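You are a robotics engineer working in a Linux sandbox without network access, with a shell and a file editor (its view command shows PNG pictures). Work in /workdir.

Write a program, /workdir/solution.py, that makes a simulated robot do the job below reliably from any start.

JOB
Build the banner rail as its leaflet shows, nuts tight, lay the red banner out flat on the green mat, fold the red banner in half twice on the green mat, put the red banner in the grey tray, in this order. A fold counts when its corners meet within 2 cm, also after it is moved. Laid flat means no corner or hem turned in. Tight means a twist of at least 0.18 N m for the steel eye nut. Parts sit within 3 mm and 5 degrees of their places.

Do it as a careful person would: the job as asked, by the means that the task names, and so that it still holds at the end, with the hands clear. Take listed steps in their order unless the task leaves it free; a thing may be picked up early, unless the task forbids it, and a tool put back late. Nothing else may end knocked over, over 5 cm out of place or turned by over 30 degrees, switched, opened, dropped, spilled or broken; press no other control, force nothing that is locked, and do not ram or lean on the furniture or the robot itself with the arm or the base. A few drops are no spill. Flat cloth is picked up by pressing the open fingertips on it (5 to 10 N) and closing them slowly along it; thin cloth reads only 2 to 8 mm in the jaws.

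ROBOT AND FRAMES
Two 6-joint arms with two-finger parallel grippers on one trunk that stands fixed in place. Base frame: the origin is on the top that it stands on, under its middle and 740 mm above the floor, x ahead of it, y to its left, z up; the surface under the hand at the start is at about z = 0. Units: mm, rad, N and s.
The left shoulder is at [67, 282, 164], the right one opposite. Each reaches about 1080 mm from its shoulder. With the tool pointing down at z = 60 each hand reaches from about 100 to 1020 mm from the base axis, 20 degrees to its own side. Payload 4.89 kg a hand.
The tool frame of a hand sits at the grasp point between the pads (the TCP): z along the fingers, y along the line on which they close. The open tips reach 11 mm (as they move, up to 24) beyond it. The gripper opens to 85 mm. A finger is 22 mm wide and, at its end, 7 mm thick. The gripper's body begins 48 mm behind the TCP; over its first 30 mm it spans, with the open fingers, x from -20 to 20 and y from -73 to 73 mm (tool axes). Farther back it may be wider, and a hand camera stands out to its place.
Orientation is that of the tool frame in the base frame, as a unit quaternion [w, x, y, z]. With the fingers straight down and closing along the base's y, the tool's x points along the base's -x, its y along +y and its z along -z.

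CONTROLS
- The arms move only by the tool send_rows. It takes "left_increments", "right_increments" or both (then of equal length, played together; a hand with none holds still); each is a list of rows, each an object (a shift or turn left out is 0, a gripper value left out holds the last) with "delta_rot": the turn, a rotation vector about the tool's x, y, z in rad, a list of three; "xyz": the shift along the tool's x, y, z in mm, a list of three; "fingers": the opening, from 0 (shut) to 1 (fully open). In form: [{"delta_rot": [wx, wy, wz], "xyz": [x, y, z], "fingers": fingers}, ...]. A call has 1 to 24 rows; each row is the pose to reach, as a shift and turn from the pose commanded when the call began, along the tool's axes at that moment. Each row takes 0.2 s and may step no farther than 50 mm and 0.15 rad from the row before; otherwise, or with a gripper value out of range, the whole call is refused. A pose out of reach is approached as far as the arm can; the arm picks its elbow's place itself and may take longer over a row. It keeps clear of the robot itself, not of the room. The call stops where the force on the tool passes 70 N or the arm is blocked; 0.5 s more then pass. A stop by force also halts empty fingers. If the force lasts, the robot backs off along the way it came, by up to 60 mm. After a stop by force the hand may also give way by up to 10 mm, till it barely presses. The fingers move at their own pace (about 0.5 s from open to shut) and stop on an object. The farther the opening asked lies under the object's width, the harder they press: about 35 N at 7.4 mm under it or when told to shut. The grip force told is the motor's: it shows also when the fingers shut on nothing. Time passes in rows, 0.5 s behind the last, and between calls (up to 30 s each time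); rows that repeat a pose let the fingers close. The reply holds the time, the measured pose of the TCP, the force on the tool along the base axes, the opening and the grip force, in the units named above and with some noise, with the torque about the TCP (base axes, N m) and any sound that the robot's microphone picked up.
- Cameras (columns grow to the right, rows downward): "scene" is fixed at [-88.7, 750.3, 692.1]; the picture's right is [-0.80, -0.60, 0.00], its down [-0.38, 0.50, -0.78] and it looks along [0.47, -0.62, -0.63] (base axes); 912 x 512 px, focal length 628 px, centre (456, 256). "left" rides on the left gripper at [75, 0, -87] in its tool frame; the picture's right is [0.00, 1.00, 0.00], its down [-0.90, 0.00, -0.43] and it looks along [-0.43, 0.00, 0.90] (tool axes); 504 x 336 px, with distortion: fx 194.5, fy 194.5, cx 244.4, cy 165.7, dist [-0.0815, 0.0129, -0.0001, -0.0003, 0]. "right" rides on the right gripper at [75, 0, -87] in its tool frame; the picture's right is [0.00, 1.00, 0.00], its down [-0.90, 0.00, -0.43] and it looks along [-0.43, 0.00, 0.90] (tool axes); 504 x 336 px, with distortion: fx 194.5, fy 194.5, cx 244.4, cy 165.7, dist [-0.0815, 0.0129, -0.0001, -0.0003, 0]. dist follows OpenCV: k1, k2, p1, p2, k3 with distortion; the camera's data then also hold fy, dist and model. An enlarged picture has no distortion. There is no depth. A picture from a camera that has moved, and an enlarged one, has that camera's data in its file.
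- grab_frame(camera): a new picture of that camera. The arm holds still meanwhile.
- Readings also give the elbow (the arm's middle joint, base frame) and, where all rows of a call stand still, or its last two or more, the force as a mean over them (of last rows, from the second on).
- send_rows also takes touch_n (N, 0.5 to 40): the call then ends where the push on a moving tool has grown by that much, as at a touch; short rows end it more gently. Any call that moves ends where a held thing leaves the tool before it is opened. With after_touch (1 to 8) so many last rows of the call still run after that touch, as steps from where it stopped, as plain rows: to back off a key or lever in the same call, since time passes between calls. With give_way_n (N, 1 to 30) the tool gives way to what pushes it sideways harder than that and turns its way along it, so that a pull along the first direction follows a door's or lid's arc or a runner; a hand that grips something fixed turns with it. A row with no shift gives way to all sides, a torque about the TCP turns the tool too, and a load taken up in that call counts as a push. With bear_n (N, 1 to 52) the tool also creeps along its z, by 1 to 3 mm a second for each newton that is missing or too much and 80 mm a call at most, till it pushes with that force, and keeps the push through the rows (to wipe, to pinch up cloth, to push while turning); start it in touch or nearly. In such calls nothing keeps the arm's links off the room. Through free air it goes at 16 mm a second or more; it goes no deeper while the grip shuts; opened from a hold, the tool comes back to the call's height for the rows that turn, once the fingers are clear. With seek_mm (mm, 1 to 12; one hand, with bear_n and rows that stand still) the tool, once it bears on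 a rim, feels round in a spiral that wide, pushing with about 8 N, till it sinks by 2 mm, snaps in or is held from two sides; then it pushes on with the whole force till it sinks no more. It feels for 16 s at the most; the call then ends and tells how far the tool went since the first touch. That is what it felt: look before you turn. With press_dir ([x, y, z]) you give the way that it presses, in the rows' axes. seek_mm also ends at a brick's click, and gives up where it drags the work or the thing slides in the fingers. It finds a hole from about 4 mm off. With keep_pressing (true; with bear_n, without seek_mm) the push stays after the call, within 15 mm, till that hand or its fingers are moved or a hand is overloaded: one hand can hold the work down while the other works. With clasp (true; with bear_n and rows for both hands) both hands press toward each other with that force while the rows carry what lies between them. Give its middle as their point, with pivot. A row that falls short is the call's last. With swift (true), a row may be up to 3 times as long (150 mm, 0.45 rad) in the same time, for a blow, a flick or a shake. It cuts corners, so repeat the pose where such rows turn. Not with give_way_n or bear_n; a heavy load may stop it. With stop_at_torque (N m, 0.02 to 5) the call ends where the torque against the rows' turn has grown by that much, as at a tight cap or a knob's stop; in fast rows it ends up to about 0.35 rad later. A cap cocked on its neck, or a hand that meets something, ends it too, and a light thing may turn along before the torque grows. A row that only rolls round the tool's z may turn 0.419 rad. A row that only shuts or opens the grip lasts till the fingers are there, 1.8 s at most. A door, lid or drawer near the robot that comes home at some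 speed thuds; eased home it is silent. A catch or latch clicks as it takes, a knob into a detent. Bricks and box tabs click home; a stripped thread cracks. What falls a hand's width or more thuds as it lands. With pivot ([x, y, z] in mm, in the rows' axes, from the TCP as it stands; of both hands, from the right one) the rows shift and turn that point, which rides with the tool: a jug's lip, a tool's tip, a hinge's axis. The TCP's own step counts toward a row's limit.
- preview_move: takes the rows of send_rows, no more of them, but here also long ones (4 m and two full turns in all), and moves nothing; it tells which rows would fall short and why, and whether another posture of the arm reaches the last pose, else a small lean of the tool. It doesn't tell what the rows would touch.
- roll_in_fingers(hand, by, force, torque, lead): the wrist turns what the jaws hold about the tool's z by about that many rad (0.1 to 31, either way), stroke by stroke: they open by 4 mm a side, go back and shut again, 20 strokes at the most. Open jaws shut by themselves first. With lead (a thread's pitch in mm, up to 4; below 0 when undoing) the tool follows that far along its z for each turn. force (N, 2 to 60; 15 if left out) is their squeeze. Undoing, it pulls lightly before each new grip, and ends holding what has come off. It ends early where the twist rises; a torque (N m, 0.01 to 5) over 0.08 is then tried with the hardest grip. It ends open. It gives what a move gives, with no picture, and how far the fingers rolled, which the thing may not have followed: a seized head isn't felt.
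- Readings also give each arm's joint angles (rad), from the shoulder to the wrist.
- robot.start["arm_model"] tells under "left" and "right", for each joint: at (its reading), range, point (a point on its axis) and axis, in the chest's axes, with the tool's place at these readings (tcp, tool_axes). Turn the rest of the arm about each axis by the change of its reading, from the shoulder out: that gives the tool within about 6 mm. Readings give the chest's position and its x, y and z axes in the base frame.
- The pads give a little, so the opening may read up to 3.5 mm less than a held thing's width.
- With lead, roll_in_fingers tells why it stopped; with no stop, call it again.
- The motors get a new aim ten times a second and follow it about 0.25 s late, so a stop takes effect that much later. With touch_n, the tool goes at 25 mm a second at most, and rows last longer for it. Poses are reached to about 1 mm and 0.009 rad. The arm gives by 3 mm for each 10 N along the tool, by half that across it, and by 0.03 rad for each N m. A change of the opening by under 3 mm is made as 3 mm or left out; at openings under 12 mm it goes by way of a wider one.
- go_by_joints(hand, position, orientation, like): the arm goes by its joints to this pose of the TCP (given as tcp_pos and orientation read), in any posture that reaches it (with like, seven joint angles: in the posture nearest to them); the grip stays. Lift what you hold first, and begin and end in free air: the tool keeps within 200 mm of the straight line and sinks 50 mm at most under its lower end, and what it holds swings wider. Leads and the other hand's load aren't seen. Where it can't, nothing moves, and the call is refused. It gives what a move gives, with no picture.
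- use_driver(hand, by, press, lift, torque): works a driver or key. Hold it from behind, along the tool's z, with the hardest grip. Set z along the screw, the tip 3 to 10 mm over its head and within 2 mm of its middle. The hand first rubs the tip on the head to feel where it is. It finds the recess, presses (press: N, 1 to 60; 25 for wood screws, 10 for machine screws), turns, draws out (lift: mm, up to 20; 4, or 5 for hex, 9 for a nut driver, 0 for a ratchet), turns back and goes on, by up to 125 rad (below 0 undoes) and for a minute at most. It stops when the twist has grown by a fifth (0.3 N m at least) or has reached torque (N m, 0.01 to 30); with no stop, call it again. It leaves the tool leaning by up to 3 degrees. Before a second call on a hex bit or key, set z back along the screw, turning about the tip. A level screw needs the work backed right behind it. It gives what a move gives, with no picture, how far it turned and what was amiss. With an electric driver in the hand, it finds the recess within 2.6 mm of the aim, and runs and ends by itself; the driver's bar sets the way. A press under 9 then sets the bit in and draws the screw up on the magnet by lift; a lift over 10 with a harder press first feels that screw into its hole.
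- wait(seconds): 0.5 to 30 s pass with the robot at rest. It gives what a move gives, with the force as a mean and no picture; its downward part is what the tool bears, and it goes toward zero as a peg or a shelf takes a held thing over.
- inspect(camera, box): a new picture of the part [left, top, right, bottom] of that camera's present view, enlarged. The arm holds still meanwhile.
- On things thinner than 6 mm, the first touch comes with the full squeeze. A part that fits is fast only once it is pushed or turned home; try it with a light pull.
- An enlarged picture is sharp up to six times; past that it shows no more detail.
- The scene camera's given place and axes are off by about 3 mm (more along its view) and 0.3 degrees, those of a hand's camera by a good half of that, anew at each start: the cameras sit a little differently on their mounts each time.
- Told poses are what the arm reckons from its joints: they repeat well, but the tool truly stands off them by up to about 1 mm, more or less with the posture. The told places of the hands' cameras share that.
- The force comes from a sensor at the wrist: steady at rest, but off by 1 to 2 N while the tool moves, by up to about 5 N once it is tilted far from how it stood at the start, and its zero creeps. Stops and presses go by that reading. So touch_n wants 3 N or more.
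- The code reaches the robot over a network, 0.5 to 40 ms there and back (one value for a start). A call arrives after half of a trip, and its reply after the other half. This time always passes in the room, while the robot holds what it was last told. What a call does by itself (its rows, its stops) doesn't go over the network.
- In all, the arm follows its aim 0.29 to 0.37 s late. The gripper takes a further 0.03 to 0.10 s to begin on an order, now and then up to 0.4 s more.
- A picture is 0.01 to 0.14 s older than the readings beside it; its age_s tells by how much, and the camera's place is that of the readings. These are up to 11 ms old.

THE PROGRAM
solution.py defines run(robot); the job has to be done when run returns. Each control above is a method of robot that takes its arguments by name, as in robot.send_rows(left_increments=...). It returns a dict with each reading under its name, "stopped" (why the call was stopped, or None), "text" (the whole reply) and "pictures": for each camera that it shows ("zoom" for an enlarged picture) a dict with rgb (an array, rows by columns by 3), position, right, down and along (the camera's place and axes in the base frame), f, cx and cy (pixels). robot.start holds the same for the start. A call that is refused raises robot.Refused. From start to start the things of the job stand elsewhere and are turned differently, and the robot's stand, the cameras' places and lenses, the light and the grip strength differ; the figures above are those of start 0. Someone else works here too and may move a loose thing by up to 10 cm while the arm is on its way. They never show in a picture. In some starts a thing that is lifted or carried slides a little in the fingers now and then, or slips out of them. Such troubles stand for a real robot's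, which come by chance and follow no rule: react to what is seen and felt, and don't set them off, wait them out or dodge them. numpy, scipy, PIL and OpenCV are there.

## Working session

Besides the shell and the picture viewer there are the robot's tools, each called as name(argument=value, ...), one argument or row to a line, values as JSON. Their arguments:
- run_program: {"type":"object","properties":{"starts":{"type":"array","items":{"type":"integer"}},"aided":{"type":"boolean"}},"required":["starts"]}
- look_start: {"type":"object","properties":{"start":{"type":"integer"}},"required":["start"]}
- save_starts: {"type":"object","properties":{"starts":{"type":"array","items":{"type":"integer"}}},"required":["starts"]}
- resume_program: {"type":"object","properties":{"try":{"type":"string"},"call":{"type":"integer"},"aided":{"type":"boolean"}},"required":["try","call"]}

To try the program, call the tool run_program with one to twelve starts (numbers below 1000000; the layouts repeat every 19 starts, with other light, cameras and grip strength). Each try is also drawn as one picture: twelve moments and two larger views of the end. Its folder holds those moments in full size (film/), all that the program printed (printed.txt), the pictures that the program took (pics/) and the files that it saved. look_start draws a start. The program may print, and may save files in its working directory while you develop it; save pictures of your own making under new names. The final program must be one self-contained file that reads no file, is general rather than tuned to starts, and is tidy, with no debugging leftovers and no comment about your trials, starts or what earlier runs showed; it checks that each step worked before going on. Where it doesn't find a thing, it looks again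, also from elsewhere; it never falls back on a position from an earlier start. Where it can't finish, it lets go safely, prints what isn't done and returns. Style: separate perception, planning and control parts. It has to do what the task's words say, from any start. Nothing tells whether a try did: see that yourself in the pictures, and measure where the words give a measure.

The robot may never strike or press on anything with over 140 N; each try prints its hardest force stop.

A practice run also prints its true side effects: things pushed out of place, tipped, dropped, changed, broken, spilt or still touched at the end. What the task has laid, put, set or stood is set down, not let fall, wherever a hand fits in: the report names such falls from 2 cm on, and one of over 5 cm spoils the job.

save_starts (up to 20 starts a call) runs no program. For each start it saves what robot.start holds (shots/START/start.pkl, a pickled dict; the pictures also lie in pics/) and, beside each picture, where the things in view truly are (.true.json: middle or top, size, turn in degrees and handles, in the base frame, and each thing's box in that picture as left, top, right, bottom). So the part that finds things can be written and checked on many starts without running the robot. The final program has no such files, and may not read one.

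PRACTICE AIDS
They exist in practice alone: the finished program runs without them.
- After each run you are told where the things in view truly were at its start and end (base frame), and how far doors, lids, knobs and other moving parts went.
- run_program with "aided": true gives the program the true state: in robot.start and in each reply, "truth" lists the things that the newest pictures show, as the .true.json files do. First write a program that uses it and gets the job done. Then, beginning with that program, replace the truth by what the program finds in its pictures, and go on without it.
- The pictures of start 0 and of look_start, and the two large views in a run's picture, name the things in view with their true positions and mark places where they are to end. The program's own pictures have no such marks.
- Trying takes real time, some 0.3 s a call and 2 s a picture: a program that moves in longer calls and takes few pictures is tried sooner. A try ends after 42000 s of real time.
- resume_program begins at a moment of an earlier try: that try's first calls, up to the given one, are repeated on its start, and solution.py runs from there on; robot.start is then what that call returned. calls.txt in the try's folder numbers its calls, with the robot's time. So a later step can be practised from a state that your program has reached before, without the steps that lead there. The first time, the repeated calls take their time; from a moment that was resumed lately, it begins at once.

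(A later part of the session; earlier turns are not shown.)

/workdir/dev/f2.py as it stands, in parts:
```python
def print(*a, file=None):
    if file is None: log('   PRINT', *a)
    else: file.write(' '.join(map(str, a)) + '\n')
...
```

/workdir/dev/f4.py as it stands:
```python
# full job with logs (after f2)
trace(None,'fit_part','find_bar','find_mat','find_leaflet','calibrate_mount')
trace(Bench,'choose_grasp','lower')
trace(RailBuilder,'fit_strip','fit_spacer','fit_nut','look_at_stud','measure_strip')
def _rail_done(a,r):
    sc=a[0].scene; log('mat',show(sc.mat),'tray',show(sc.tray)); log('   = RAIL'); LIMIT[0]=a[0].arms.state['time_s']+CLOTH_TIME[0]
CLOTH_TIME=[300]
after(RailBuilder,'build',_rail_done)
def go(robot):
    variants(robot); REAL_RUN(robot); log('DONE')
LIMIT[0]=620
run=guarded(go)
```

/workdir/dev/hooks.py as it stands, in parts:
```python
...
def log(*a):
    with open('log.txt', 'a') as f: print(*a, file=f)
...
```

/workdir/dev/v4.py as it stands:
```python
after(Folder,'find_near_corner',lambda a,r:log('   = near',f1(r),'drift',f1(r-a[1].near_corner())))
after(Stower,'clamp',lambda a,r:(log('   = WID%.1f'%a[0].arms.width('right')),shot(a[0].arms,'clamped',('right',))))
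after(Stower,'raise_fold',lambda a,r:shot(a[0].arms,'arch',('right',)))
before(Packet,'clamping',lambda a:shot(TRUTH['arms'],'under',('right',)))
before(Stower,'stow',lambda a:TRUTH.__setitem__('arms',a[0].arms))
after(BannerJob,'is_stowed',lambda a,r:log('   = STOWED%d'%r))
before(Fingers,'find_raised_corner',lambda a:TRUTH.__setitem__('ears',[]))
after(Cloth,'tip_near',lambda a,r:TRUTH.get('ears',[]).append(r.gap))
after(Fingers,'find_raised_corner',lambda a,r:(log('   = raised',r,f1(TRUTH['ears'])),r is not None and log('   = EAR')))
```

```bash
cd /workdir; cat src/70_cloth.py src/80_run.py
```

```text
# ======================================================================================
# Control: handling cloth
# ======================================================================================

SURVEY_HALF = vec(200, 340)
LOOKOUTS = ((400, -480), (250, -100), (480, 100))


class Fingers:
    """Looks at the banner, pinches it up, carries it, lets it go and slides it."""

    def __init__(self, arms, eyes, scene):
        self.arms, self.eyes, self.scene = arms, eyes, scene

    def standby(self, hand):
        return at_height(on_mat(self.scene.mat, 30, SIDE[hand] * 440), 280), tool(ahead_of(self.scene.mat))

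    def look_over(self, xy, height=370.0):
        """Takes the right hand high above a place, and the left one out of its way."""
        arms, mat = self.arms, self.scene.mat
        away = xy - ARM_BASE["right"]
        xy = ARM_BASE["right"] + unit(away) * np.clip(norm(away), 290, 750)
        if arms.position("left")[1] < xy[1] + 120 or norm(arms.position("left") - arms.position("right")) < 300:
            aside = aloft("right", at_height(on_mat(mat, -60, -190), 230), ahead_of(mat))
            arms.travel({"left": self.standby("left"), "right": aside}, 140, opening=44)
        arms.travel({"left": self.standby("left"), "right": (at_height(xy, height), tool(ahead_of(mat)))}, 140, opening=44)

    def survey(self):
        """The banner as the right hand sees it from above."""
        mat = self.scene.mat
        self.look_over(on_mat(mat, -20, 0))
        cloth = find_cloth(self.eyes.area("right", mat.xy, SURVEY_HALF), mat, mat.xy, SURVEY_HALF)
        if cloth and not cloth.cut_off:
            return cloth
        for lookout in (None,) + LOOKOUTS:
            if lookout:
                self.look_over(vec(*lookout))
            cloth = find_cloth(self.eyes.whole("right"), mat, mat.xy, vec(400, 700), 2.5)
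            if cloth:
                self.look_over(vec(cloth.centre[0] + 30, min(cloth.centre[1], mat.xy[1] + 120)))
                return find_cloth(self.eyes.area("right", cloth.centre, 290), mat, cloth.centre, 290) or cloth
        raise Failed("the banner is not to be seen")

    def find_raised_corner(self, sheet):
        """The index of a corner that stands up, or None. Seen from outside, such a corner seems cut short."""
        self.arms.travel({hand: self.standby(hand) for hand in HANDS}, 140, opening=44)
        gaps = []
        for index, corner in enumerate(sheet.corners):
            near = find_cloth(self.eyes.area(HANDS[index // 2], corner, 110), self.scene.mat, corner, 110)
            gaps.append(near.tip_near(corner).gap if near else 0.0)
        return int(np.argmax(gaps)) if max(gaps) > RAISED_GAP else None

    def tips(self, hand):
        position, axes = self.arms.aim[hand]
        return position + TIP_REACH * axes[:, 2]

    def holds(self, hand):
        return self.arms.width(hand) > 0.4

    def carry(self, stages, **options):
        """Follows stages with cloth in the hands that they name."""
        self.arms.follow(stages, **options)
        for hand in HANDS:
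            goals = [stage[hand][0] for stage in stages if hand in stage]
            if goals and not self.holds(hand):
                raise Mishap(f"the banner slipped out of the {hand} hand")
            if goals:
                self.arms.expect_at(hand, goals[-1], 15.0)

    def rise(self, hands, height, step=30):
        self.arms.follow([{hand: (self.arms.position(hand) + height * UP,) for hand in hands}], step=step)

    def come_over(self, touches, cloth, thickness):
        """Brings the hands over their spots and sees that the cloth, if one is given, lies where it lay."""
        over = {touch.hand: hovering(touch, 76)[:2] for touch in touches}
        idle = other(touches[0].hand)
        if idle not in over and not 0.4 < self.arms.width(idle) < 16:
            over[idle] = self.standby(idle)
        self.arms.travel(over, 130, opening=max(touches[0].opening, 20))
        if cloth:
            self.expect_unmoved(touches[-1], cloth, 1.5 * thickness)

    def come_down(self, touches, cloth, thickness):
        self.come_over(touches, cloth, thickness)
        self.arms.follow([{touch.hand: hovering(touch, thickness) for touch in touches}], step=30)

    def expect_unmoved(self, touch, cloth, slack):
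        """Compares what a hand sees round its spot with the cloth as it was seen before."""
        near = find_cloth(self.eyes.area(touch.hand, touch.spot, 100), self.scene.mat, touch.spot, 100, 2.0)
        if near:
            depths = cloth.depth(near.plan.xy[near.plan.seen])
            if np.mean(np.where(near.mask[near.plan.seen], depths < -slack, depths > slack)) < 0.06:
                return
        raise Mishap("the banner is no longer where it was seen")

    def press(self, strokes, force, gap):
        """Presses on the cloth, gap below the fingertips, and runs {hand: [(level shift, opening)]} on it."""
        tracks = {}
        for hand, stroke in strokes.items():
            position, axes = self.arms.aim[hand]
            tracks[hand] = [(position, axes, None)] * (3 + math.ceil(gap / 3)) + [
                (position + at_height(shift, 0), axes, opening) for shift, opening in stroke]
        self.arms.play(tracks, bear_n=force)

    def pinch(self, pinches, cloth, thickness):
        """Pinches the cloth up a little; puts it back and says so if a hand has nothing."""
        self.come_down(pinches, cloth, thickness)
        count = max(3, round(pinches[0].opening / 15))
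        strokes = {pinch.hand: [(pinch.inward * share * pinch.drift * pinch.opening / 2, pinch.opening * (1 - share))
                                for share in [*np.arange(1, count + 1) / count, 1]] for pinch in pinches}
        self.press(strokes, 7.0, thickness)
        self.rise(strokes, 25, 13)
        caught = all(map(self.holds, strokes))
        if not caught:
            self.rise(strokes, -20, 20)
            self.unpinch(pinches)
        return caught

    def unpinch(self, pinches, extra=0.0):
        """Sets the fingertips down and spreads the ridge between them, the outer one going further by extra."""
        self.press({pinch.hand: [(-pinch.inward * share * (pinch.drift * pinch.opening / 2 + extra), pinch.opening * share)
                                 for share in (1 / 3, 2 / 3, 1, 1)] for pinch in pinches}, 5.0, 6.0)
        self.rise([pinch.hand for pinch in pinches], 60)

    def draw_off(self, hand, position, axes):
        """Eases the jaws and takes them off the cloth by way of a pose, which lays the held ridge down."""
        halfway = (self.arms.aim[hand][0] + position) / 2
        self.arms.follow([{hand: pose} for pose in (
            (None, None, 18), (halfway, axes), (position, axes, 38), (), (position + 50 * UP,))], step=25)

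    def back_off(self, hand, lift=3.0):
        """Lifts the jaws a little, so that they open clear of what lies beneath, and backs them straight off the cloth."""
        tips, axes = self.tips(hand), self.arms.aim[hand][1]
        self.arms.follow([{hand: (*in_reach(hand, tips + rise * UP - back * axes[:, 2], axes), opening), "rows": 2}
                          for rise, back, opening in ((lift, 0, None), (lift, 0, 16), (lift, 45, 16), (45, 45, 38))])

    def slide(self, slides, cloth=None):
        """Feels for the banner, leans on it by the arms' own spring and moves it over the mat."""
        arms = self.arms
        self.come_down(slides, cloth, 6.0)
        self.press({slide.hand: [] for slide in slides}, 6.0, 9.0)
        starts = {slide.hand: arms.position(slide.hand) + 6.0 * arms.GIVE * slide.axes[:, 2] for slide in slides}
        arms.follow([{slide.hand: (starts[slide.hand] + at_height(share * slide.shift, 0),) for slide in slides}
                     for share in (0, 1)], step=12)
        self.rise(starts, 40)

    def wipe(self, wipes, cloth):
        """Runs the shut fingertips just clear of the cloth, which tips over what stands up, and presses at the end."""
        self.come_over(wipes, cloth, 6.0)
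        self.arms.follow([{wipe.hand: hovering(wipe._replace(spot=wipe.spot + share * wipe.shift), gap) for wipe in wipes}
                          for share, gap in ((0, 5), (0.24, 4.5), (0.44, 8), (0.76, 7), (1, 4))], step=25)
        self.press({wipe.hand: [] for wipe in wipes}, 8.0, 4.0)
        self.arms.follow([{wipe.hand: (self.arms.position(wipe.hand) + height * UP, None, opening) for wipe in wipes}
                          for height, opening in ((20, 0), (50, 30))])

    def recover(self):
        """After a mishap: lays what is still held on the mat, and draws the hands up and out."""
        arms, mat = self.arms, self.scene.mat
        holding = [hand for hand in HANDS if 0.4 < arms.width(hand) < 16]
        if holding:
            spread = 130 if len(holding) > 1 else 190
            yaws = {hand: split_yaw(arms.aim[hand][1])[0] for hand in holding}
            lift = {hand: aloft(hand, at_height(self.tips(hand), max(self.tips(hand)[2], 110)), yaws[hand]) for hand in holding}
            over, down = ({hand: aloft(hand, at_height(on_mat(mat, 30, SIDE[hand] * spread), height), yaws[hand])
                           for hand in holding} for height in (110, 22))
            arms.follow([lift, over, down], step=40)
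        arms.follow([{hand: (None, None, 44) for hand in HANDS}])
        for hand in HANDS:
            self.withdraw(hand)

    def withdraw(self, hand):
        """Draws a hand up and out; where the robot itself is in the way, it first edges aside."""
        for _ in range(5):
            tips = self.tips(hand)
            away = tips[:2] - ARM_BASE[hand]
            clear = at_height(ARM_BASE[hand] + unit(away) * max(norm(away), 270), np.clip(tips[2] + 30, 110, 400))
            position, axes = in_reach(hand, clear, self.arms.aim[hand][1])
            self.arms.move(hand, position, axes)
            if norm(self.arms.position(hand) - position) < 10 or not self.arms.edge_aside(hand):
                return


class Spreader:
    """Opens the banner.

    Hung from one corner it trails the opposite one. Laid by these two it shows a third, which has a
    long hem in common with the first; laid by that hem it opens. What is left is slid out.
    """

    def __init__(self, arms, eyes, scene, fingers):
        self.arms, self.eyes, self.scene, self.fingers = arms, eyes, scene, fingers
        self.misses, self.hem_lays, self.corner_lays, self.held_side = 0, 0, 0, 0.0
        self.pulled_side = self.bunch = None
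        self.tried = []  # what was done to the open banner since it was last laid

    def improve(self, sheet):
        """Takes one step toward a flat banner."""
        if not (sheet.is_open() and self.smooth(sheet) or self.by_hem(sheet)):
            self.by_corners(sheet.cloth)

    def lay_down_corner(self, sheet):
        """Lays the flat banner anew by the hem on which a corner stands up; tells whether there was one."""
        index = self.fingers.find_raised_corner(sheet) if self.corner_lays < 3 else None
        if index is not None:
            self.corner_lays, self.held_side = self.corner_lays + 1, 1.0 if index in (1, 2) else -1.0
            if not self.by_hem(sheet):
                self.by_corners(sheet.cloth)
        return index is not None

    def smooth(self, sheet):
        """Wipes the tips down, then pulls out slack and opens corners by turns; tells whether there is hope in it."""
        tried, index = self.tried, int(np.argmax(sheet.gaps))
        if "wipe" not in tried:
            tried.append("wipe")
            for count, wipes in enumerate(corner_wipes(sheet, self.scene)):
                self.fingers.wipe(wipes, None if count else sheet.cloth)
            return True
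        if not sheet.lies_on(self.scene.mat, 8):
            slides = placing_slides(sheet, self.scene) if tried.count("place") < 3 else None
            if slides:
                tried.append("place")
                self.fingers.slide(slides, sheet.cloth)
            return bool(slides)
        wide = sheet.gaps[index] > 2.4 * EAR_GAP
        if sheet.gaps[index] >= EAR_GAP and (tried[-1] == "stretch" or wide and tried[-1] != "scrape"):
            moves = scrape_slides(sheet, index, self.scene) if tried.count("scrape") < 2 else None
            if moves:
                tried.append("scrape")
                self.fingers.slide(moves[0], sheet.cloth)
                self.fingers.slide(moves[1])
                return True
            if wide:
                return False
        self.pulled_side, slides = stretch_slides(sheet, self.scene, self.pulled_side, 17 + 4 * tried.count("stretch"))
        if not slides or tried.count("stretch") >= 4:
            return False
        tried.append("stretch")
        self.fingers.slide(slides, sheet.cloth)
        return True

    def pinch(self, pinches, cloth, thickness):
        self.misses += 1
        if not self.fingers.pinch(pinches, cloth, thickness):
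            raise Mishap("the fingers did not get the banner")
        self.misses = 0

    def by_hem(self, sheet):
        """Lays the banner by the ends of a long hem; tells whether it had one worth taking."""
        cloth = sheet.cloth
        if self.misses > 1 or self.hem_lays >= (3 if cloth.area > 0.85 * BANNER_SIZE.prod() else 1):
            return False
        for a, b, side in sorted(long_hems(cloth, self.scene.mat), key=lambda hem: (2 * self.held_side + 1) * hem[2]):
            pinches = [leg_pinch(hand, cloth, tip, [leg_toward(tip, partner.xy, 0.9)], self.scene, 6 * self.misses)
                       for hand, tip, partner in (("left", a, b), ("right", b, a))]
            if all(pinches) and (side != self.held_side or cloth.area > 0.9 * BANNER_SIZE.prod()):
                self.pinch(pinches, cloth, 7)
                self.hem_lays += 1
                self.lay_by_hem(pinches, side)
                return True
        return False

    def by_corners(self, cloth):
        """Hangs the banner from its likeliest corner, lays it by a diagonal and, if it can, goes on to a hem."""
        first, front = self.take_first_corner(cloth)
        self.hem_lays, self.held_side, self.bunch, self.tried = 0, 0.0, None, []
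        self.draw_out(first, cloth.centre)
        second = self.take_opposite_corner()
        if second is None:
            self.bunch = self.fingers.tips("right")[:2]
            return self.let_go_of(first)
        self.lay([second, first], 1, 215, (-150, 120), 440, 0)
        self.fingers.unpinch([second], 20)
        third = self.take_next_corner(first) if front else None
        if third is None:
            return self.fingers.unpinch([first], 20)
        self.lay_by_hem([third, first], -1)

    def take_first_corner(self, cloth):
        """Returns the right hand's pinch and whether it holds the front."""
        options = corner_pinches(cloth, self.scene, self.bunch)[:2]
        if self.misses >= len(options):
            options += filter(lambda option: option[0], [(heap_pinch("right", cloth, self.scene), False)])
< truncated lines 284-330 >
... cloth, tip, legs, self.scene, 6 * attempt)
            if pinch and self.fingers.pinch([pinch], cloth, 9):
                pinch.pull_along(toward)
                return pinch
        return None

    def take_next_corner(self, first):
        """Pinches, with the left hand, a corner on top that has a long hem in common with the right hand's."""
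        mat, held = self.scene.mat, self.fingers.tips("right")[:2]
        for attempt in range(2):
            cloth = self.look_from_left(on_mat(mat, -10, 40), vec(190, 260))
            tips = [tip for tip in (cloth.tips() if cloth else []) if 330 < norm(tip.xy - held) < 445
                    and (held - tip.xy) @ direction(ahead_of(mat)) > 100 and leg_toward(tip, held, 0.85)]
            tip = max(tips, key=cornerness, default=None)
            if tip is None or cornerness(tip) < 0 or not tip.front:
                return None
            pinch = leg_pinch("left", cloth, tip, [leg_toward(tip, held, 0.85)], self.scene, 6 * attempt)
            if pinch and self.fingers.pinch([pinch], cloth, 7):
                first.slant = math.pi / 2 * round(first.slant / (math.pi / 2) + 0.5)
                return pinch
        return None

    def lay_by_hem(self, pinches, side):
        self.held_side, self.tried = side, []
        self.lay(pinches, side, 250, (-165, 140) if side > 0 else (185, -108), 375, 45)
        self.fingers.unpinch(pinches, 20)

    def abreast(self, pinches, ahead, left, gap, height):
        """A stage with both hands side by side over the mat."""
        spots = {hand: on_mat(self.scene.mat, ahead, left + SIDE[hand] * gap / 2) for hand in HANDS}
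        return {pinch.hand: aloft(pinch.hand, at_height(spots[pinch.hand], height), pinch.yaw) for pinch in pinches}

    def tauten(self, stage_for, gap, longest):
        """Widens the gap between the hands until the cloth pulls; returns the gap."""
        arms, way = self.arms, at_height(self.scene.mat.basis[0], 0)
        slack = arms.force("right") - arms.force("left")
        while gap < longest:
            pull = (arms.force("right") - arms.force("left") - slack) @ way / 2
            if pull > 0.9:
                return gap - min(10.0, 2 * pull)
            gap = min(longest, gap + (20 if pull < 0.4 else 10))
            self.fingers.carry([stage_for(gap), {}, {}])
        return gap

    def lay(self, pinches, way, depth, course, longest, left):
        """Lifts the banner by two pinches until it hangs by depth, and draws it over the mat as it comes down."""
        mat, (start, end) = self.scene.mat, course
        tips = {hand: self.fingers.tips(hand) for hand in HANDS}
        gap = min(longest, norm(tips["left"] - tips["right"]))
        changes = {pinch.hand: pinch.turn_to_partner(mat) for pinch in pinches}
        stages = []
        for share, height in ((0.3, 0.5 * depth), (0.65, 0.9 * depth), (1.0, depth + 45)):
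            stages.append({})
            for pinch in pinches:
                goal = on_mat(mat, start, left + SIDE[pinch.hand] * gap / 2)
                xy = goal + (1 - share) * (tips[pinch.hand][:2] - goal)
                yaw = pinch.yaw - (1 - share) * changes[pinch.hand]
                stages[-1][pinch.hand] = aloft(pinch.hand, at_height(xy, height), yaw)
        self.fingers.carry(stages + [{"rows": 3}], step=45)
        gap = self.tauten(lambda gap: self.abreast(pinches, start, left, gap, depth + 45), gap, longest)
        stages = [self.abreast(pinches, start + way * ahead, left, gap - 8 * (height < 50), height)
                  for ahead, height in descent(depth, abs(end - start))]
        last = {"rows": 2}
        for pinch in pinches:
            spot = on_mat(mat, end, left + SIDE[pinch.hand] * (gap / 2 - 20))
            axes = stance(pinch.hand, [spot, spot - pinch.inward * 42], pinch.yaw, pinch.opening, self.scene)
            axes = aloft(pinch.hand, at_height(spot, 0), pinch.yaw)[1] if axes is None else axes
            last[pinch.hand] = by_tips(at_height(spot, MAT_TOP + 7 + 11 * abs(axes[2, 0])), axes)
        self.fingers.carry(stages + [last], step=42)


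class Folder:
    """Hangs the banner by its middle and lays it down halved, then turns its far half over onto the near one."""

    def __init__(self, arms, eyes, scene, fingers):
        self.arms, self.eyes, self.scene, self.fingers = arms, eyes, scene, fingers

    def fold(self, sheet, pinches):
        self.first_fold(sheet, pinches)
        self.second_fold(self.find_flap())

    def held_at(self, pinches, middle, height, tilt):
        """A stage with the held line across the mat and the hands leaning to the left by tilt."""
        mat, line, stage = self.scene.mat, pinches[0].spot - pinches[1].spot, {}
        for pinch in pinches:
            spot = middle + direction(ahead_of(mat)) * SIDE[pinch.hand] * norm(line) / 2
            axes = leaned(turn(UP * wrap(ahead_of(mat) - heading(line))) @ pinch.axes, mat.angle, tilt)
            stage[pinch.hand] = in_reach(pinch.hand, at_height(spot, height), axes)
        return stage

    def first_fold(self, sheet, pinches):
        """Ends with the fold between the arms, and its far end still in the left hand."""
        mat, fingers = self.scene.mat, self.fingers
        if not fingers.pinch(pinches, sheet.cloth, 6):
            raise Mishap("the fingers did not get the banner")
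        start, end = fold_course(mat)
        fingers.carry([{pinch.hand: (self.arms.aim[pinch.hand][0] + 100 * UP,) for pinch in pinches},
                       self.held_at(pinches, start, HALF_HANG + 24, 0.3), {"rows": 7}], step=30)
        fingers.carry([self.held_at(pinches, start + (end - start) * run / FOLD_RUN, height, tilt)
                       for run, height, tilt in FOLD_DESCENT], step=30)
        fingers.draw_off("right", *self.held_at(pinches, end + 35 * mat.basis[0], 28, 0.6)["right"])

    def find_flap(self):
        """Looks at the halved banner and sees that its loose hems lie on one another."""
        mat, held = self.scene.mat, self.fingers.tips("left")
        middle = held[:2] - 128 * direction(ahead_of(mat)) - 100 * mat.basis[0]
        self.arms.travel({"right": aloft("right", at_height(middle - 70 * mat.basis[0], 270), ahead_of(mat))}, 85, opening=85)
        cloth = find_cloth(self.eyes.area("right", middle, vec(185, 160)), mat, middle, vec(185, 160))
        sheet = cloth and Sheet(cloth, mat)
        flap = sheet and Flap(sheet.corners[3], sheet.corners[2], held)
        if not (flap and sheet.has_even_hems() and norm(flap.places["left"] - (HALF_HANG, FOLD_INSET)) < 20):
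            raise Mishap("the first fold is not even")
        return flap

    def second_fold(self, flap):
        """Ends with all four corners at the near right, and the first fold at the left."""
        arms, fingers = self.arms, self.fingers
        position, axes = flap.clamping()
        arms.travel({"right": (position - 80 * axes[:, 2], axes)}, 140, opening=85)
        fingers.carry(flap.raising(), step=30)
        self.clamp(position)
        fingers.carry(flap.standing(), step=25)
        fingers.carry(flap.laying(self.find_near_corner(flap)), step=25)
        fingers.back_off("right", lift=7.0)
        fingers.back_off("left")

    def clamp(self, position):
        closing = [{"right": (None, None, opening)} for opening in (65, 45, 28, 12, 0, 0)]
        self.arms.follow([{"right": (position,)}] + closing, step=25)
        if self.arms.width("right") < 1.7:
            self.fingers.back_off("right")
            raise Mishap("the right hand did not get both layers")

    def find_near_corner(self, flap):
        """Where the corner that stays on the mat has been dragged to."""
        former = flap.near_corner()
        cloth = find_cloth(self.eyes.area("right", former, 85), self.scene.mat, former, 85)
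        corner = cloth and cloth.tip_at(np.argmax(cloth.outline @ (flap.inward - flap.along)[:2])).xy
        if corner is None or norm(corner - former) > 40:
            raise Mishap("the banner did not stay on its place")
        return corner


class Stower:
    """Hangs the folded banner by its four corners and lays it down along the tray."""

    def __init__(self, arms, eyes, scene, fingers):
        self.arms, self.eyes, self.scene, self.fingers = arms, eyes, scene, fingers

    def find_tray(self):
        scene = self.scene
        for guess in [scene.tray or beside(scene.mat)] + [Box(xy, ahead_of(scene.mat), TRAY_SIZE) for xy in LOOKOUTS]:
            self.fingers.look_over(guess.xy + (40, 0), 340)
            scene.tray = find_tray(self.eyes.whole("right"), guess, vec(240, 200))
            if scene.tray:
                return
        raise Failed("the grey tray was not found")

    def approach(self, sheet):
        """Finds the tray, brings both hands over the packet and sees that it has not been moved; returns it."""
        self.find_tray()
        packet = Packet(sheet)
        wide, (position, axes) = packet.arching(85), packet.entering()[0]
        self.arms.travel({"left": hovering(wide, 76)[:2], "right": (position - 130 * axes[:, 2], axes)}, 130, opening=85)
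        self.fingers.expect_unmoved(wide, sheet.cloth, 14)
        return packet

    def stow(self, packet):
        arms, fingers, scene = self.arms, self.fingers, self.scene
        self.raise_fold(packet)
        self.clamp(packet)
        arms.travel({"left": fingers.standby("left")}, 140, opening=44)
        fingers.carry(packet.lifting(), step=30)
        arms.travel(packet.over(scene.tray, -60, 275, 1.4), 275, 40, 0.145)
        scene.tray = find_tray(self.eyes.whole("right"), scene.tray, 120) or scene.tray
        fingers.carry(packet.laying(scene.tray), step=25)
        tips, axes, out = fingers.tips("right"), arms.aim["right"][1], at_height(scene.tray.basis[0], 0)
        arms.follow([{"right": (*by_tips(tips + out * run + UP * rise, axes), opening), "rows": 2}
                     for run, rise, opening in ((0, 0, 16), (14, 14, 20), (28, 45, 20), (28, 90, 38))], step=25)

    def raise_fold(self, packet):
        """Lowers both hands, and humps the packet up with the left one."""
        arms, wide = self.arms, packet.arching(85)
        arms.follow([{"left": hovering(wide, 8.4), "right": (*packet.entering()[0], packet.OPENING)}, {}], step=25)
        self.fingers.press({"left": []}, 7.0, 9.0)
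        sunk = arms.aim["left"][0] - hovering(wide, 0)[0]
        openings = (85, 78, 70, 61, 52, 42, 42, 42, 42)
        poses = [hovering(packet.arching(opening), 0) for opening in openings[1:]]
        arms.play({"left": [(position + sunk, axes, opening) for (position, axes, _), opening in zip(poses, openings)]})

    def clamp(self, packet):
        arms = self.arms
        arms.follow([{"right": pose} for pose in packet.entering()[1:]], step=8)
        arms.expect_at("right", packet.entering()[-1][0])
        arms.follow(packet.clamping())
        position = arms.aim["left"][0]
        arms.follow([{"left": (position + 8 * UP, None, 56)}, {"left": (position + 90 * UP,)}], step=30)
        if arms.width("right") < 3.75:
            position, axes = packet.knife(*packet.CLAMPED, 2)
            arms.follow([{"right": (position, axes, packet.OPENING), "rows": 3},
                         {"right": (position - 70 * axes[:, 2],)}], step=25)
            raise Mishap("the right hand did not get all four layers")

    def survey(self):
        """The banner in the tray, or None if it is not seen there."""
        tray = self.scene.tray
        self.fingers.look_over(tray.xy + (50, 0), 300)
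        view = self.eyes.area("right", tray.xy, 200)
        tray = self.scene.tray = find_tray(view, tray, 60) or tray
        return find_cloth(view, Box(tray.xy, tray.angle, TRAY_SIZE - 24), tray.xy, 200, z=TRAY_FLOOR + 5)


class BannerJob:
    """Looks at the banner again and again, and does what its state calls for."""

    def __init__(self, arms, eyes, scene):
        self.scene, self.fingers = scene, Fingers(arms, eyes, scene)
        self.spreader = Spreader(arms, eyes, scene, self.fingers)
        self.folder = Folder(arms, eyes, scene, self.fingers)
        self.stower = Stower(arms, eyes, scene, self.fingers)
        self.folded = False  # both folds went as planned, and no hand has touched the banner since

    def do(self):
        mishaps = 0
        for _ in range(150):
            try:
                if self.step(afresh=mishaps > 2):
                    return
                mishaps = 0
            except Mishap as mishap:
                print("trying again:", mishap)
                mishaps += 1
                self.fingers.recover()
        raise Failed("the banner did not get into the tray" if self.folded else "the banner did not come flat and folded")

    def step(self, afresh):
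        """Takes the next step, or begins afresh; tells whether the banner lies folded in the tray afterwards."""
        mat = self.scene.mat
        sheet = Sheet(self.fingers.survey(), mat)
        if self.folded and not afresh and sheet.is_quartered(2) and sheet.lies_on(mat, 15):
            packet = self.stower.approach(sheet)
            self.folded = False
            self.stower.stow(packet)
            return self.is_stowed()
        self.folded = False
        pinches = sheet.is_flat() and sheet.lies_on(mat, 8) and self.spreader.tried and fold_pinches(sheet, self.scene)
        if afresh:
            self.spreader.by_corners(sheet.cloth)
        elif not pinches:
            self.spreader.improve(sheet)
        elif not self.spreader.lay_down_corner(sheet):
            self.folder.fold(sheet, pinches)
            self.folded = True
        return False

    def is_stowed(self):
        cloth = self.stower.survey()
        sheet = cloth and Sheet(cloth, self.scene.tray)
        return bool(sheet) and sheet.is_quartered(0) and sheet.lies_on(self.scene.tray, 5)


# ======================================================================================
# The job
# ======================================================================================

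def let_go_safely(bench, banner):
    """Sets down whatever is held and lifts the hands clear."""
    try:
        if bench.held:
            bench.recover()
        elif bench.scene.mat:
            banner.fingers.recover()
    except (Mishap, Failed) as trouble:
        print("the hands are not clear:", trouble)


def run(robot):
    arms, scene = Arms(robot), Scene()
    eyes = Eyes(arms)
    bench, banner = Bench(arms, eyes, scene), BannerJob(arms, eyes, scene)
    undone = "the rail, and laying out, folding and putting away the banner"
    try:
        bench.overview()
        RailBuilder(arms, eyes, scene, bench).build()
        undone = "the banner is not folded in the tray"
        banner.do()
    except (Mishap, Failed) as trouble:
        let_go_safely(bench, banner)
        print(f"not done: {undone} ({trouble})")
    else:
        print("done: the rail is built and the banner lies folded in the tray")
```

```bash
cd /workdir; grep -n "CLOTH_TIME" dev/f2.py dev/f4.py dev/v4.py | head; cat > dev/cs.py <<'E'
import glob,re,sys
for R in sorted(glob.glob('/workdir/runs/%s_start*'%sys.argv[1])):
    out=[]; t=0
    for l in open(R+'/log.txt'):
        m=re.match(r'\d+ ([\d.]+) ',l)
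        if m: t=float(m.group(1))
        m=re.match(r'\s+= ([A-Z][A-Z0-9+\-/,.]+\S*)(.*)',l)
        if m and not m.group(1).startswith(('VAR','SIGHT')):
            out.append(m.group(2).split()[-1] if m.group(1)=='STEP' else m.group(1)+('@%d'%t if m.group(1) in('RAIL','FLAT','STOW') else ''))
        if 'PRINT' in l and any('RAIL' in o for o in out): out.append('['+l.split('PRINT')[1].replace('trying again: ','').strip()[:40]+']')
    print(R.split('start')[-1],*out)
E
python dev/cs.py 102 | cut -c1-600
```

```text
dev/f4.py:6:    sc=a[0].scene; log('mat',show(sc.mat),'tray',show(sc.tray)); log('   = RAIL'); LIMIT[0]=a[0].arms.state['time_s']+CLOTH_TIME[0]
dev/f4.py:7:CLOTH_TIME=[300]
100 RAIL@383 0.21/o0.21 COR OPP NONXT 0.39/o0.38 COR OPP NONXT 0.58/o0.56 COR OPP NXT0 1.02/o1.00 WIP 1.03/o1.00 PLA 1.02/o1.00 FLAT@569 FOLD2 0.27/S15 JUT2,7 STOW@617 WID4.3 END/S15 JUT2,8 STOWED1 [done: the rail is built and the banner l]
381 RAIL@405 0.23/o0.23 COR OPP NXT0 0.93/o0.93 COR OPP NXT0 1.01/o1.00 WIP 1.01/o1.00 FLAT@557 FOLD2 0.27/S13 JUT3,6 STOW@607 WID4.4 END/S13 JUT3,8 STOWED1 [done: the rail is built and the banner l]
410 RAIL@357 0.20/o0.21 COR NOOPP 0.30/o0.27 COR OPP NONXT 0.51/o0.50 COR OPP NONXT 0.57/o0.58 COR OPP 0.39/o0.41 COR OPP NXT0 0.97/o0.97 WIP 0.98/o0.97 STR 1.01/o1.00 FLAT@611 FOLD2
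413 RAIL@345 0.31/o0.31 COR OPP NXT0 0.99/o0.98 WIP 0.99/o0.99 STR 1.02/o1.00 FLAT@434 FOLD2 0.27/S12 JUT2,5 STOW@487 WID5.6 END/S9 JUT3,7 STOWED1 [done: the rail is built and the banner l]
422 RAIL@361 0.32/o0.33 COR OPP NXT0 0.97/o0.95 WIP 0.94/o0.93 COR OPP NONXT 0.34/o0.33 COR OPP NXT0 0.72/o0.70 COR OPP NXT0 0.46/o0.48 COR OPP NONXT 0.63/o0.61 COR
426 RAIL@527 0.24/o0.25 COR OPP NXT0 0.96/o0.95 WIP 0.97/o0.96 STR 0.99/o0.99 SCR 0.98/o0.98 STR 1.01/o0.99 STR 1.01/o0.99 STR 1.00/o1.00 HEM+1 0.99/o0.97 WIP 0.99/o0.98 STR 1.02/o1.00 FLAT@725 FOLD2 0.27/S19 JUT2,14 COR NOOPP 0.27/P42 [the fingers did not get the banner] 0.27/P43 [the fingers did not get the banner]
427 RAIL@367 0.22/o0.22 COR OPP NXT0 0.97/o0.95 HEM+1 1.00/o0.98 WIP 1.01/o0.98 FLAT@471 FOLD2 0.27/S17 JUT3,10 STOW@526 WID5.6 END/S14 JUT3,12 STOWED1 [done: the rail is built and the banner l]
428 RAIL@370 0.21/o0.22 COR OPP 0.57/o0.57 COR OPP NONXT 0.46/o0.46 COR OPP NONXT 0.35/o0.36 COR OPP 0.71/o0.70 HEM-1 0.96/o0.94 WIP 0.97/o0.96 STR 1.00/o0.99 SCR 1.01/o1.00 FLAT@618 FOLD2 0.27/S14 JUT2,7 STOW@668
429 RAIL@376 0.20/o0.21 COR OPP NONXT 0.63/o0.59 COR OPP NXT0 0.99/o0.97 WIP 1.00/o0.97 SCR 1.02/o1.00 FLAT@525 FOLD2 0.27/S17 JUT2,7 STOW@581 WID4.6 END/S12 JUT2,10 STOWED1 [done: the rail is built and the banner l]
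430 RAIL@361 0.23/o0.23 COR OPP NXT0 0.99/o0.97 WIP 1.00/o0.97 FLAT@447 FOLD2 0.27/S14 JUT4,5 STOW@500 WID5.9 END/S11 JUT3,6 STOWED1 [done: the rail is built and the banner l]
431 RAIL@415 0.24/o0.24 COR OPP NXT0 1.02/o0.99 WIP 1.02/o0.99 STR 1.03/o0.99 SCR 1.03/o1.00 FLAT@517 FOLD2 0.27/S14 JUT2,5 STOW@568 WID4.4 END/S12 JUT5,5 STOWED1 [done: the rail is built and the banner l]
432 RAIL@341 0.31/o0.31 COR OPP NXT0 0.97/o0.96 WIP 0.98/o0.96 PLA 1.00/o0.99 FLAT@424 FOLD2 0.27/S17 JUT3,11 STOW@477 WID4.5 END/S14 JUT4,11 STOWED1 [done: the rail is built and the banner l]
```

```bash
cd /workdir; for r in 076 078 080 083 085 087 088 089 090 102; do n=$(cat runs/${r}_start*/log.txt 2>/dev/null | grep -c "= NXT"); m=$(cat runs/${r}_start*/log.txt 2>/dev/null | grep -c "= NONXT"); o=$(cat runs/${r}_start*/log.txt 2>/dev/null | grep -c "= OPP"); echo $r OPP $o NXT $n NONXT $m; done; sed -n '/FOLD2/,$p' runs/102_start426/log.txt | grep -v "^   C\| pic " | tail -42 | cut -c1-190
```

```text
076 OPP 0 NXT 0 NONXT 0
078 OPP 0 NXT 0 NONXT 0
080 OPP 35 NXT 20 NONXT 11
083 OPP 0 NXT 0 NONXT 0
085 OPP 0 NXT 0 NONXT 0
087 OPP 0 NXT 0 NONXT 0
088 OPP 0 NXT 0 NONXT 0
089 OPP 0 NXT 0 NONXT 0
090 OPP 0 NXT 0 NONXT 0
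102 OPP 26 NXT 14 NONXT 9
570 820.2 rise<pinch  r(290.3,-154.8,35.2) F(0.6,0.5,1.2) T0.04 j1.49 w0.0 
571 822.7 press<unpinch bear_n=5 r(271.8,-166.4,29.2) F(1.0,0.0,1.2) T0.03 j1.48 w44.3 
572 824.0 rise<unpinch  r(271.4,-166.8,89.6) F(0.4,0.7,0.9) T0.00 j1.48 w44.3 
   PRINT trying again: the fingers did not get the banner
573 824.9 recover<do  l(352.5,287.3,280.1) F(-0.8,1.0,0.5) T0.01 j-0.01 w44.3 r(271.3,-166.8,89.5) F(0.5,0.2,0.3) T0.01 j1.48 w44.3 
574 825.8 withdraw<recover  l(352.6,288.3,309.6) F(-0.3,0.6,-0.2) T-0.01 j-0.01 w44.3 
575 826.7 withdraw<recover  r(271.3,-166.9,133.4) F(0.9,0.3,0.2) T0.01 j1.48 w44.3 
576 828.5 look_over<survey  l(353.1,287.9,279.8) F(-0.1,0.6,0.1) T0.00 j-0.01 w44.3 r(301.4,-152.4,370.3) F(0.6,-0.2,0.2) T0.01 j0.46 w44.3 
Traceback (most recent call last):
  File "solution.py", line 2960, in run
    try: go(robot)
         ~~^^^^^^^
  File "solution.py", line 3074, in go
    variants(robot); REAL_RUN(robot); log('DONE')
                     ~~~~~~~~^^^^^^^
  File "solution.py", line 2888, in run
    banner.do()
    ~~~~~~~~~^^
  File "solution.py", line 2829, in do
    if self.step(afresh=mishaps > 2):
       ~~~~~~~~~^^^^^^^^^^^^^^^^^^^^
  File "solution.py", line 2841, in step
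    sheet = Sheet(self.fingers.survey(), mat)
                  ~~~~~~~~~~~~~~~~~~~^^
  File "solution.py", line 2991, in _w
    r=f0(*a,**k); fn(a,r); return r
  File "solution.py", line 2306, in survey
    cloth = find_cloth(self.eyes.area("right", mat.xy, SURVEY_HALF), mat, mat.xy, SURVEY_HALF)
                       ~~~~~~~~~~~~~~^^^^^^^^^^^^^^^^^^^^^^^^^^^^^^
  File "solution.py", line 1669, in area
    return self.enlarge(hand, [at_height(centre + half * vec(i, j), z) for i in (-1, 1) for j in (-1, 1)])
           ~~~~~~~~~~~~^^^^^^^^^^^^^^^^^^^^^^^^^^^^^^^^^^^^^^^^^^^^^^^^^^^^^^^^^^^^^^^^^^^^^^^^^^^^^^^^^^^
  File "solution.py", line 1665, in enlarge
    reply = self.arms.call("inspect", camera=hand, box=[*low.tolist(), *high.tolist()])
  File "solution.py", line 3026, in _call2
    r=_c1(self,control,**k)
  File "solution.py", line 2912, in _call
    if self.state['time_s'] > LIMIT[0]: raise SystemError('dev time limit')
                                        ^^^^^^^^^^^^^^^^^^^^^^^^^^^^^^^^^^^
SystemError: dev time limit

real 1373.9363901615143
```

```bash
cd /workdir; sed -n 278,335p src/70_cloth.py; cat src/*.py > solution.py; awk 'length>130' solution.py | wc -l; python -m pyflakes solution.py 2>&1 | head; python - <<'E'
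import ast,re
s=open('/workdir/solution.py').read(); t=ast.parse(s)
names=[n.name for n in ast.walk(t) if isinstance(n,(ast.FunctionDef,ast.ClassDef))]+[x.id for n in t.body if isinstance(n,ast.Assign) for tt in n.targets for x in ast.walk(tt) if isinstance(x,ast.Name)]
print([n for n in names if len(re.findall(r'\b'+n+r'\b',s))<2])
E
```

```text
    def take_first_corner(self, cloth):
        """Returns the right hand's pinch and whether it holds the front."""
        options = corner_pinches(cloth, self.scene, self.bunch)[:2]
        if self.misses >= len(options):
            options += filter(lambda option: option[0], [(heap_pinch("right", cloth, self.scene), False)])
        if not options:
            return self.fetch_back(cloth)
        pinch, front = options[self.misses % len(options)]
        self.pinch([pinch], cloth, 14)
        return pinch, front

    def fetch_back(self, cloth):
        """Has the left hand take a banner that lies beyond the right one's reach; it is then laid on the mat."""
        pinch = heap_pinch("left", cloth, self.scene)
        if pinch is None:
            raise Failed("the banner lies out of reach")
        self.pinch([pinch], cloth, 14)
        raise Mishap("the banner lay beyond the right hand's reach")

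    def draw_out(self, pinch, middle):
        """Lifts the banner until it hangs free, and draws it along the mat as it comes down."""
        mat = self.scene.mat
        change, top = pinch.turn_to_partner(mat), on_mat(mat, 0, 220)
        stages = [{"right": aloft("right", at_height(xy, height), pinch.yaw - change * share)}
                  for xy, height, share in ((middle, 200, 2 / 3), ((middle + top) / 2, 400, 1 / 3), (top, 490, 0))]
        self.fingers.carry(stages[:2] + [{**stages[2], "rows": 5}, {"rows": 3}], step=60, swing=0.3)
        self.fingers.carry([{"right": aloft("right", at_height(on_mat(mat, 0, left), height), pinch.yaw)}
                            for left, height in ((195, 470), (-30, 270), (-240, 75))], step=45)

    def let_go_of(self, pinch):
        self.arms.follow([{"right": aloft("right", at_height(self.fingers.tips("right"), 18), pinch.yaw)},
                          {"right": (None, None, 44), "rows": 2}], step=30)

    def look_from_left(self, middle, half):
        mat = self.scene.mat
        self.arms.travel({"left": (at_height(on_mat(mat, -25, 120), 310), tool(ahead_of(mat)))}, 200, opening=44)
        if not self.fingers.holds("right"):
            raise Mishap("the banner slipped out of the right hand")
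        return find_cloth(self.eyes.area("left", middle, half), mat, middle, half)

    def take_opposite_corner(self):
        """Pinches the trailing end with the left hand."""
        held = self.fingers.tips("right")
        for attempt in range(3):
            cloth = self.look_from_left(on_mat(self.scene.mat, 0, 110), vec(170, 230))
            tips = [tip for tip in (cloth.tips() if cloth else []) if norm(tip.xy - held[:2]) > 270]
            if not tips:
                return None
            tip = max(tips, key=lambda tip: norm(tip.xy - held[:2]) + 12 * cornerness(tip))
            toward = unit(held[:2] - tip.xy)
            legs = sorted(tip.legs, key=lambda leg: -min(leg.length, 80) - 20 * leg.along @ toward)
            pinch = leg_pinch("left", cloth, tip, legs, self.scene, 6 * attempt)
            if pinch and self.fingers.pinch([pinch], cloth, 9):
                pinch.pull_along(toward)
                return pinch
        return None

0
python3.13: No module named pyflakes
[]
```

```bash
cd /workdir; cp solution.py /tmp/solution_103.py; rm -rf /tmp/src_v15; cp -r src /tmp/src_v15; grep -c "truth\|pickle" solution.py
```

```text
0
```

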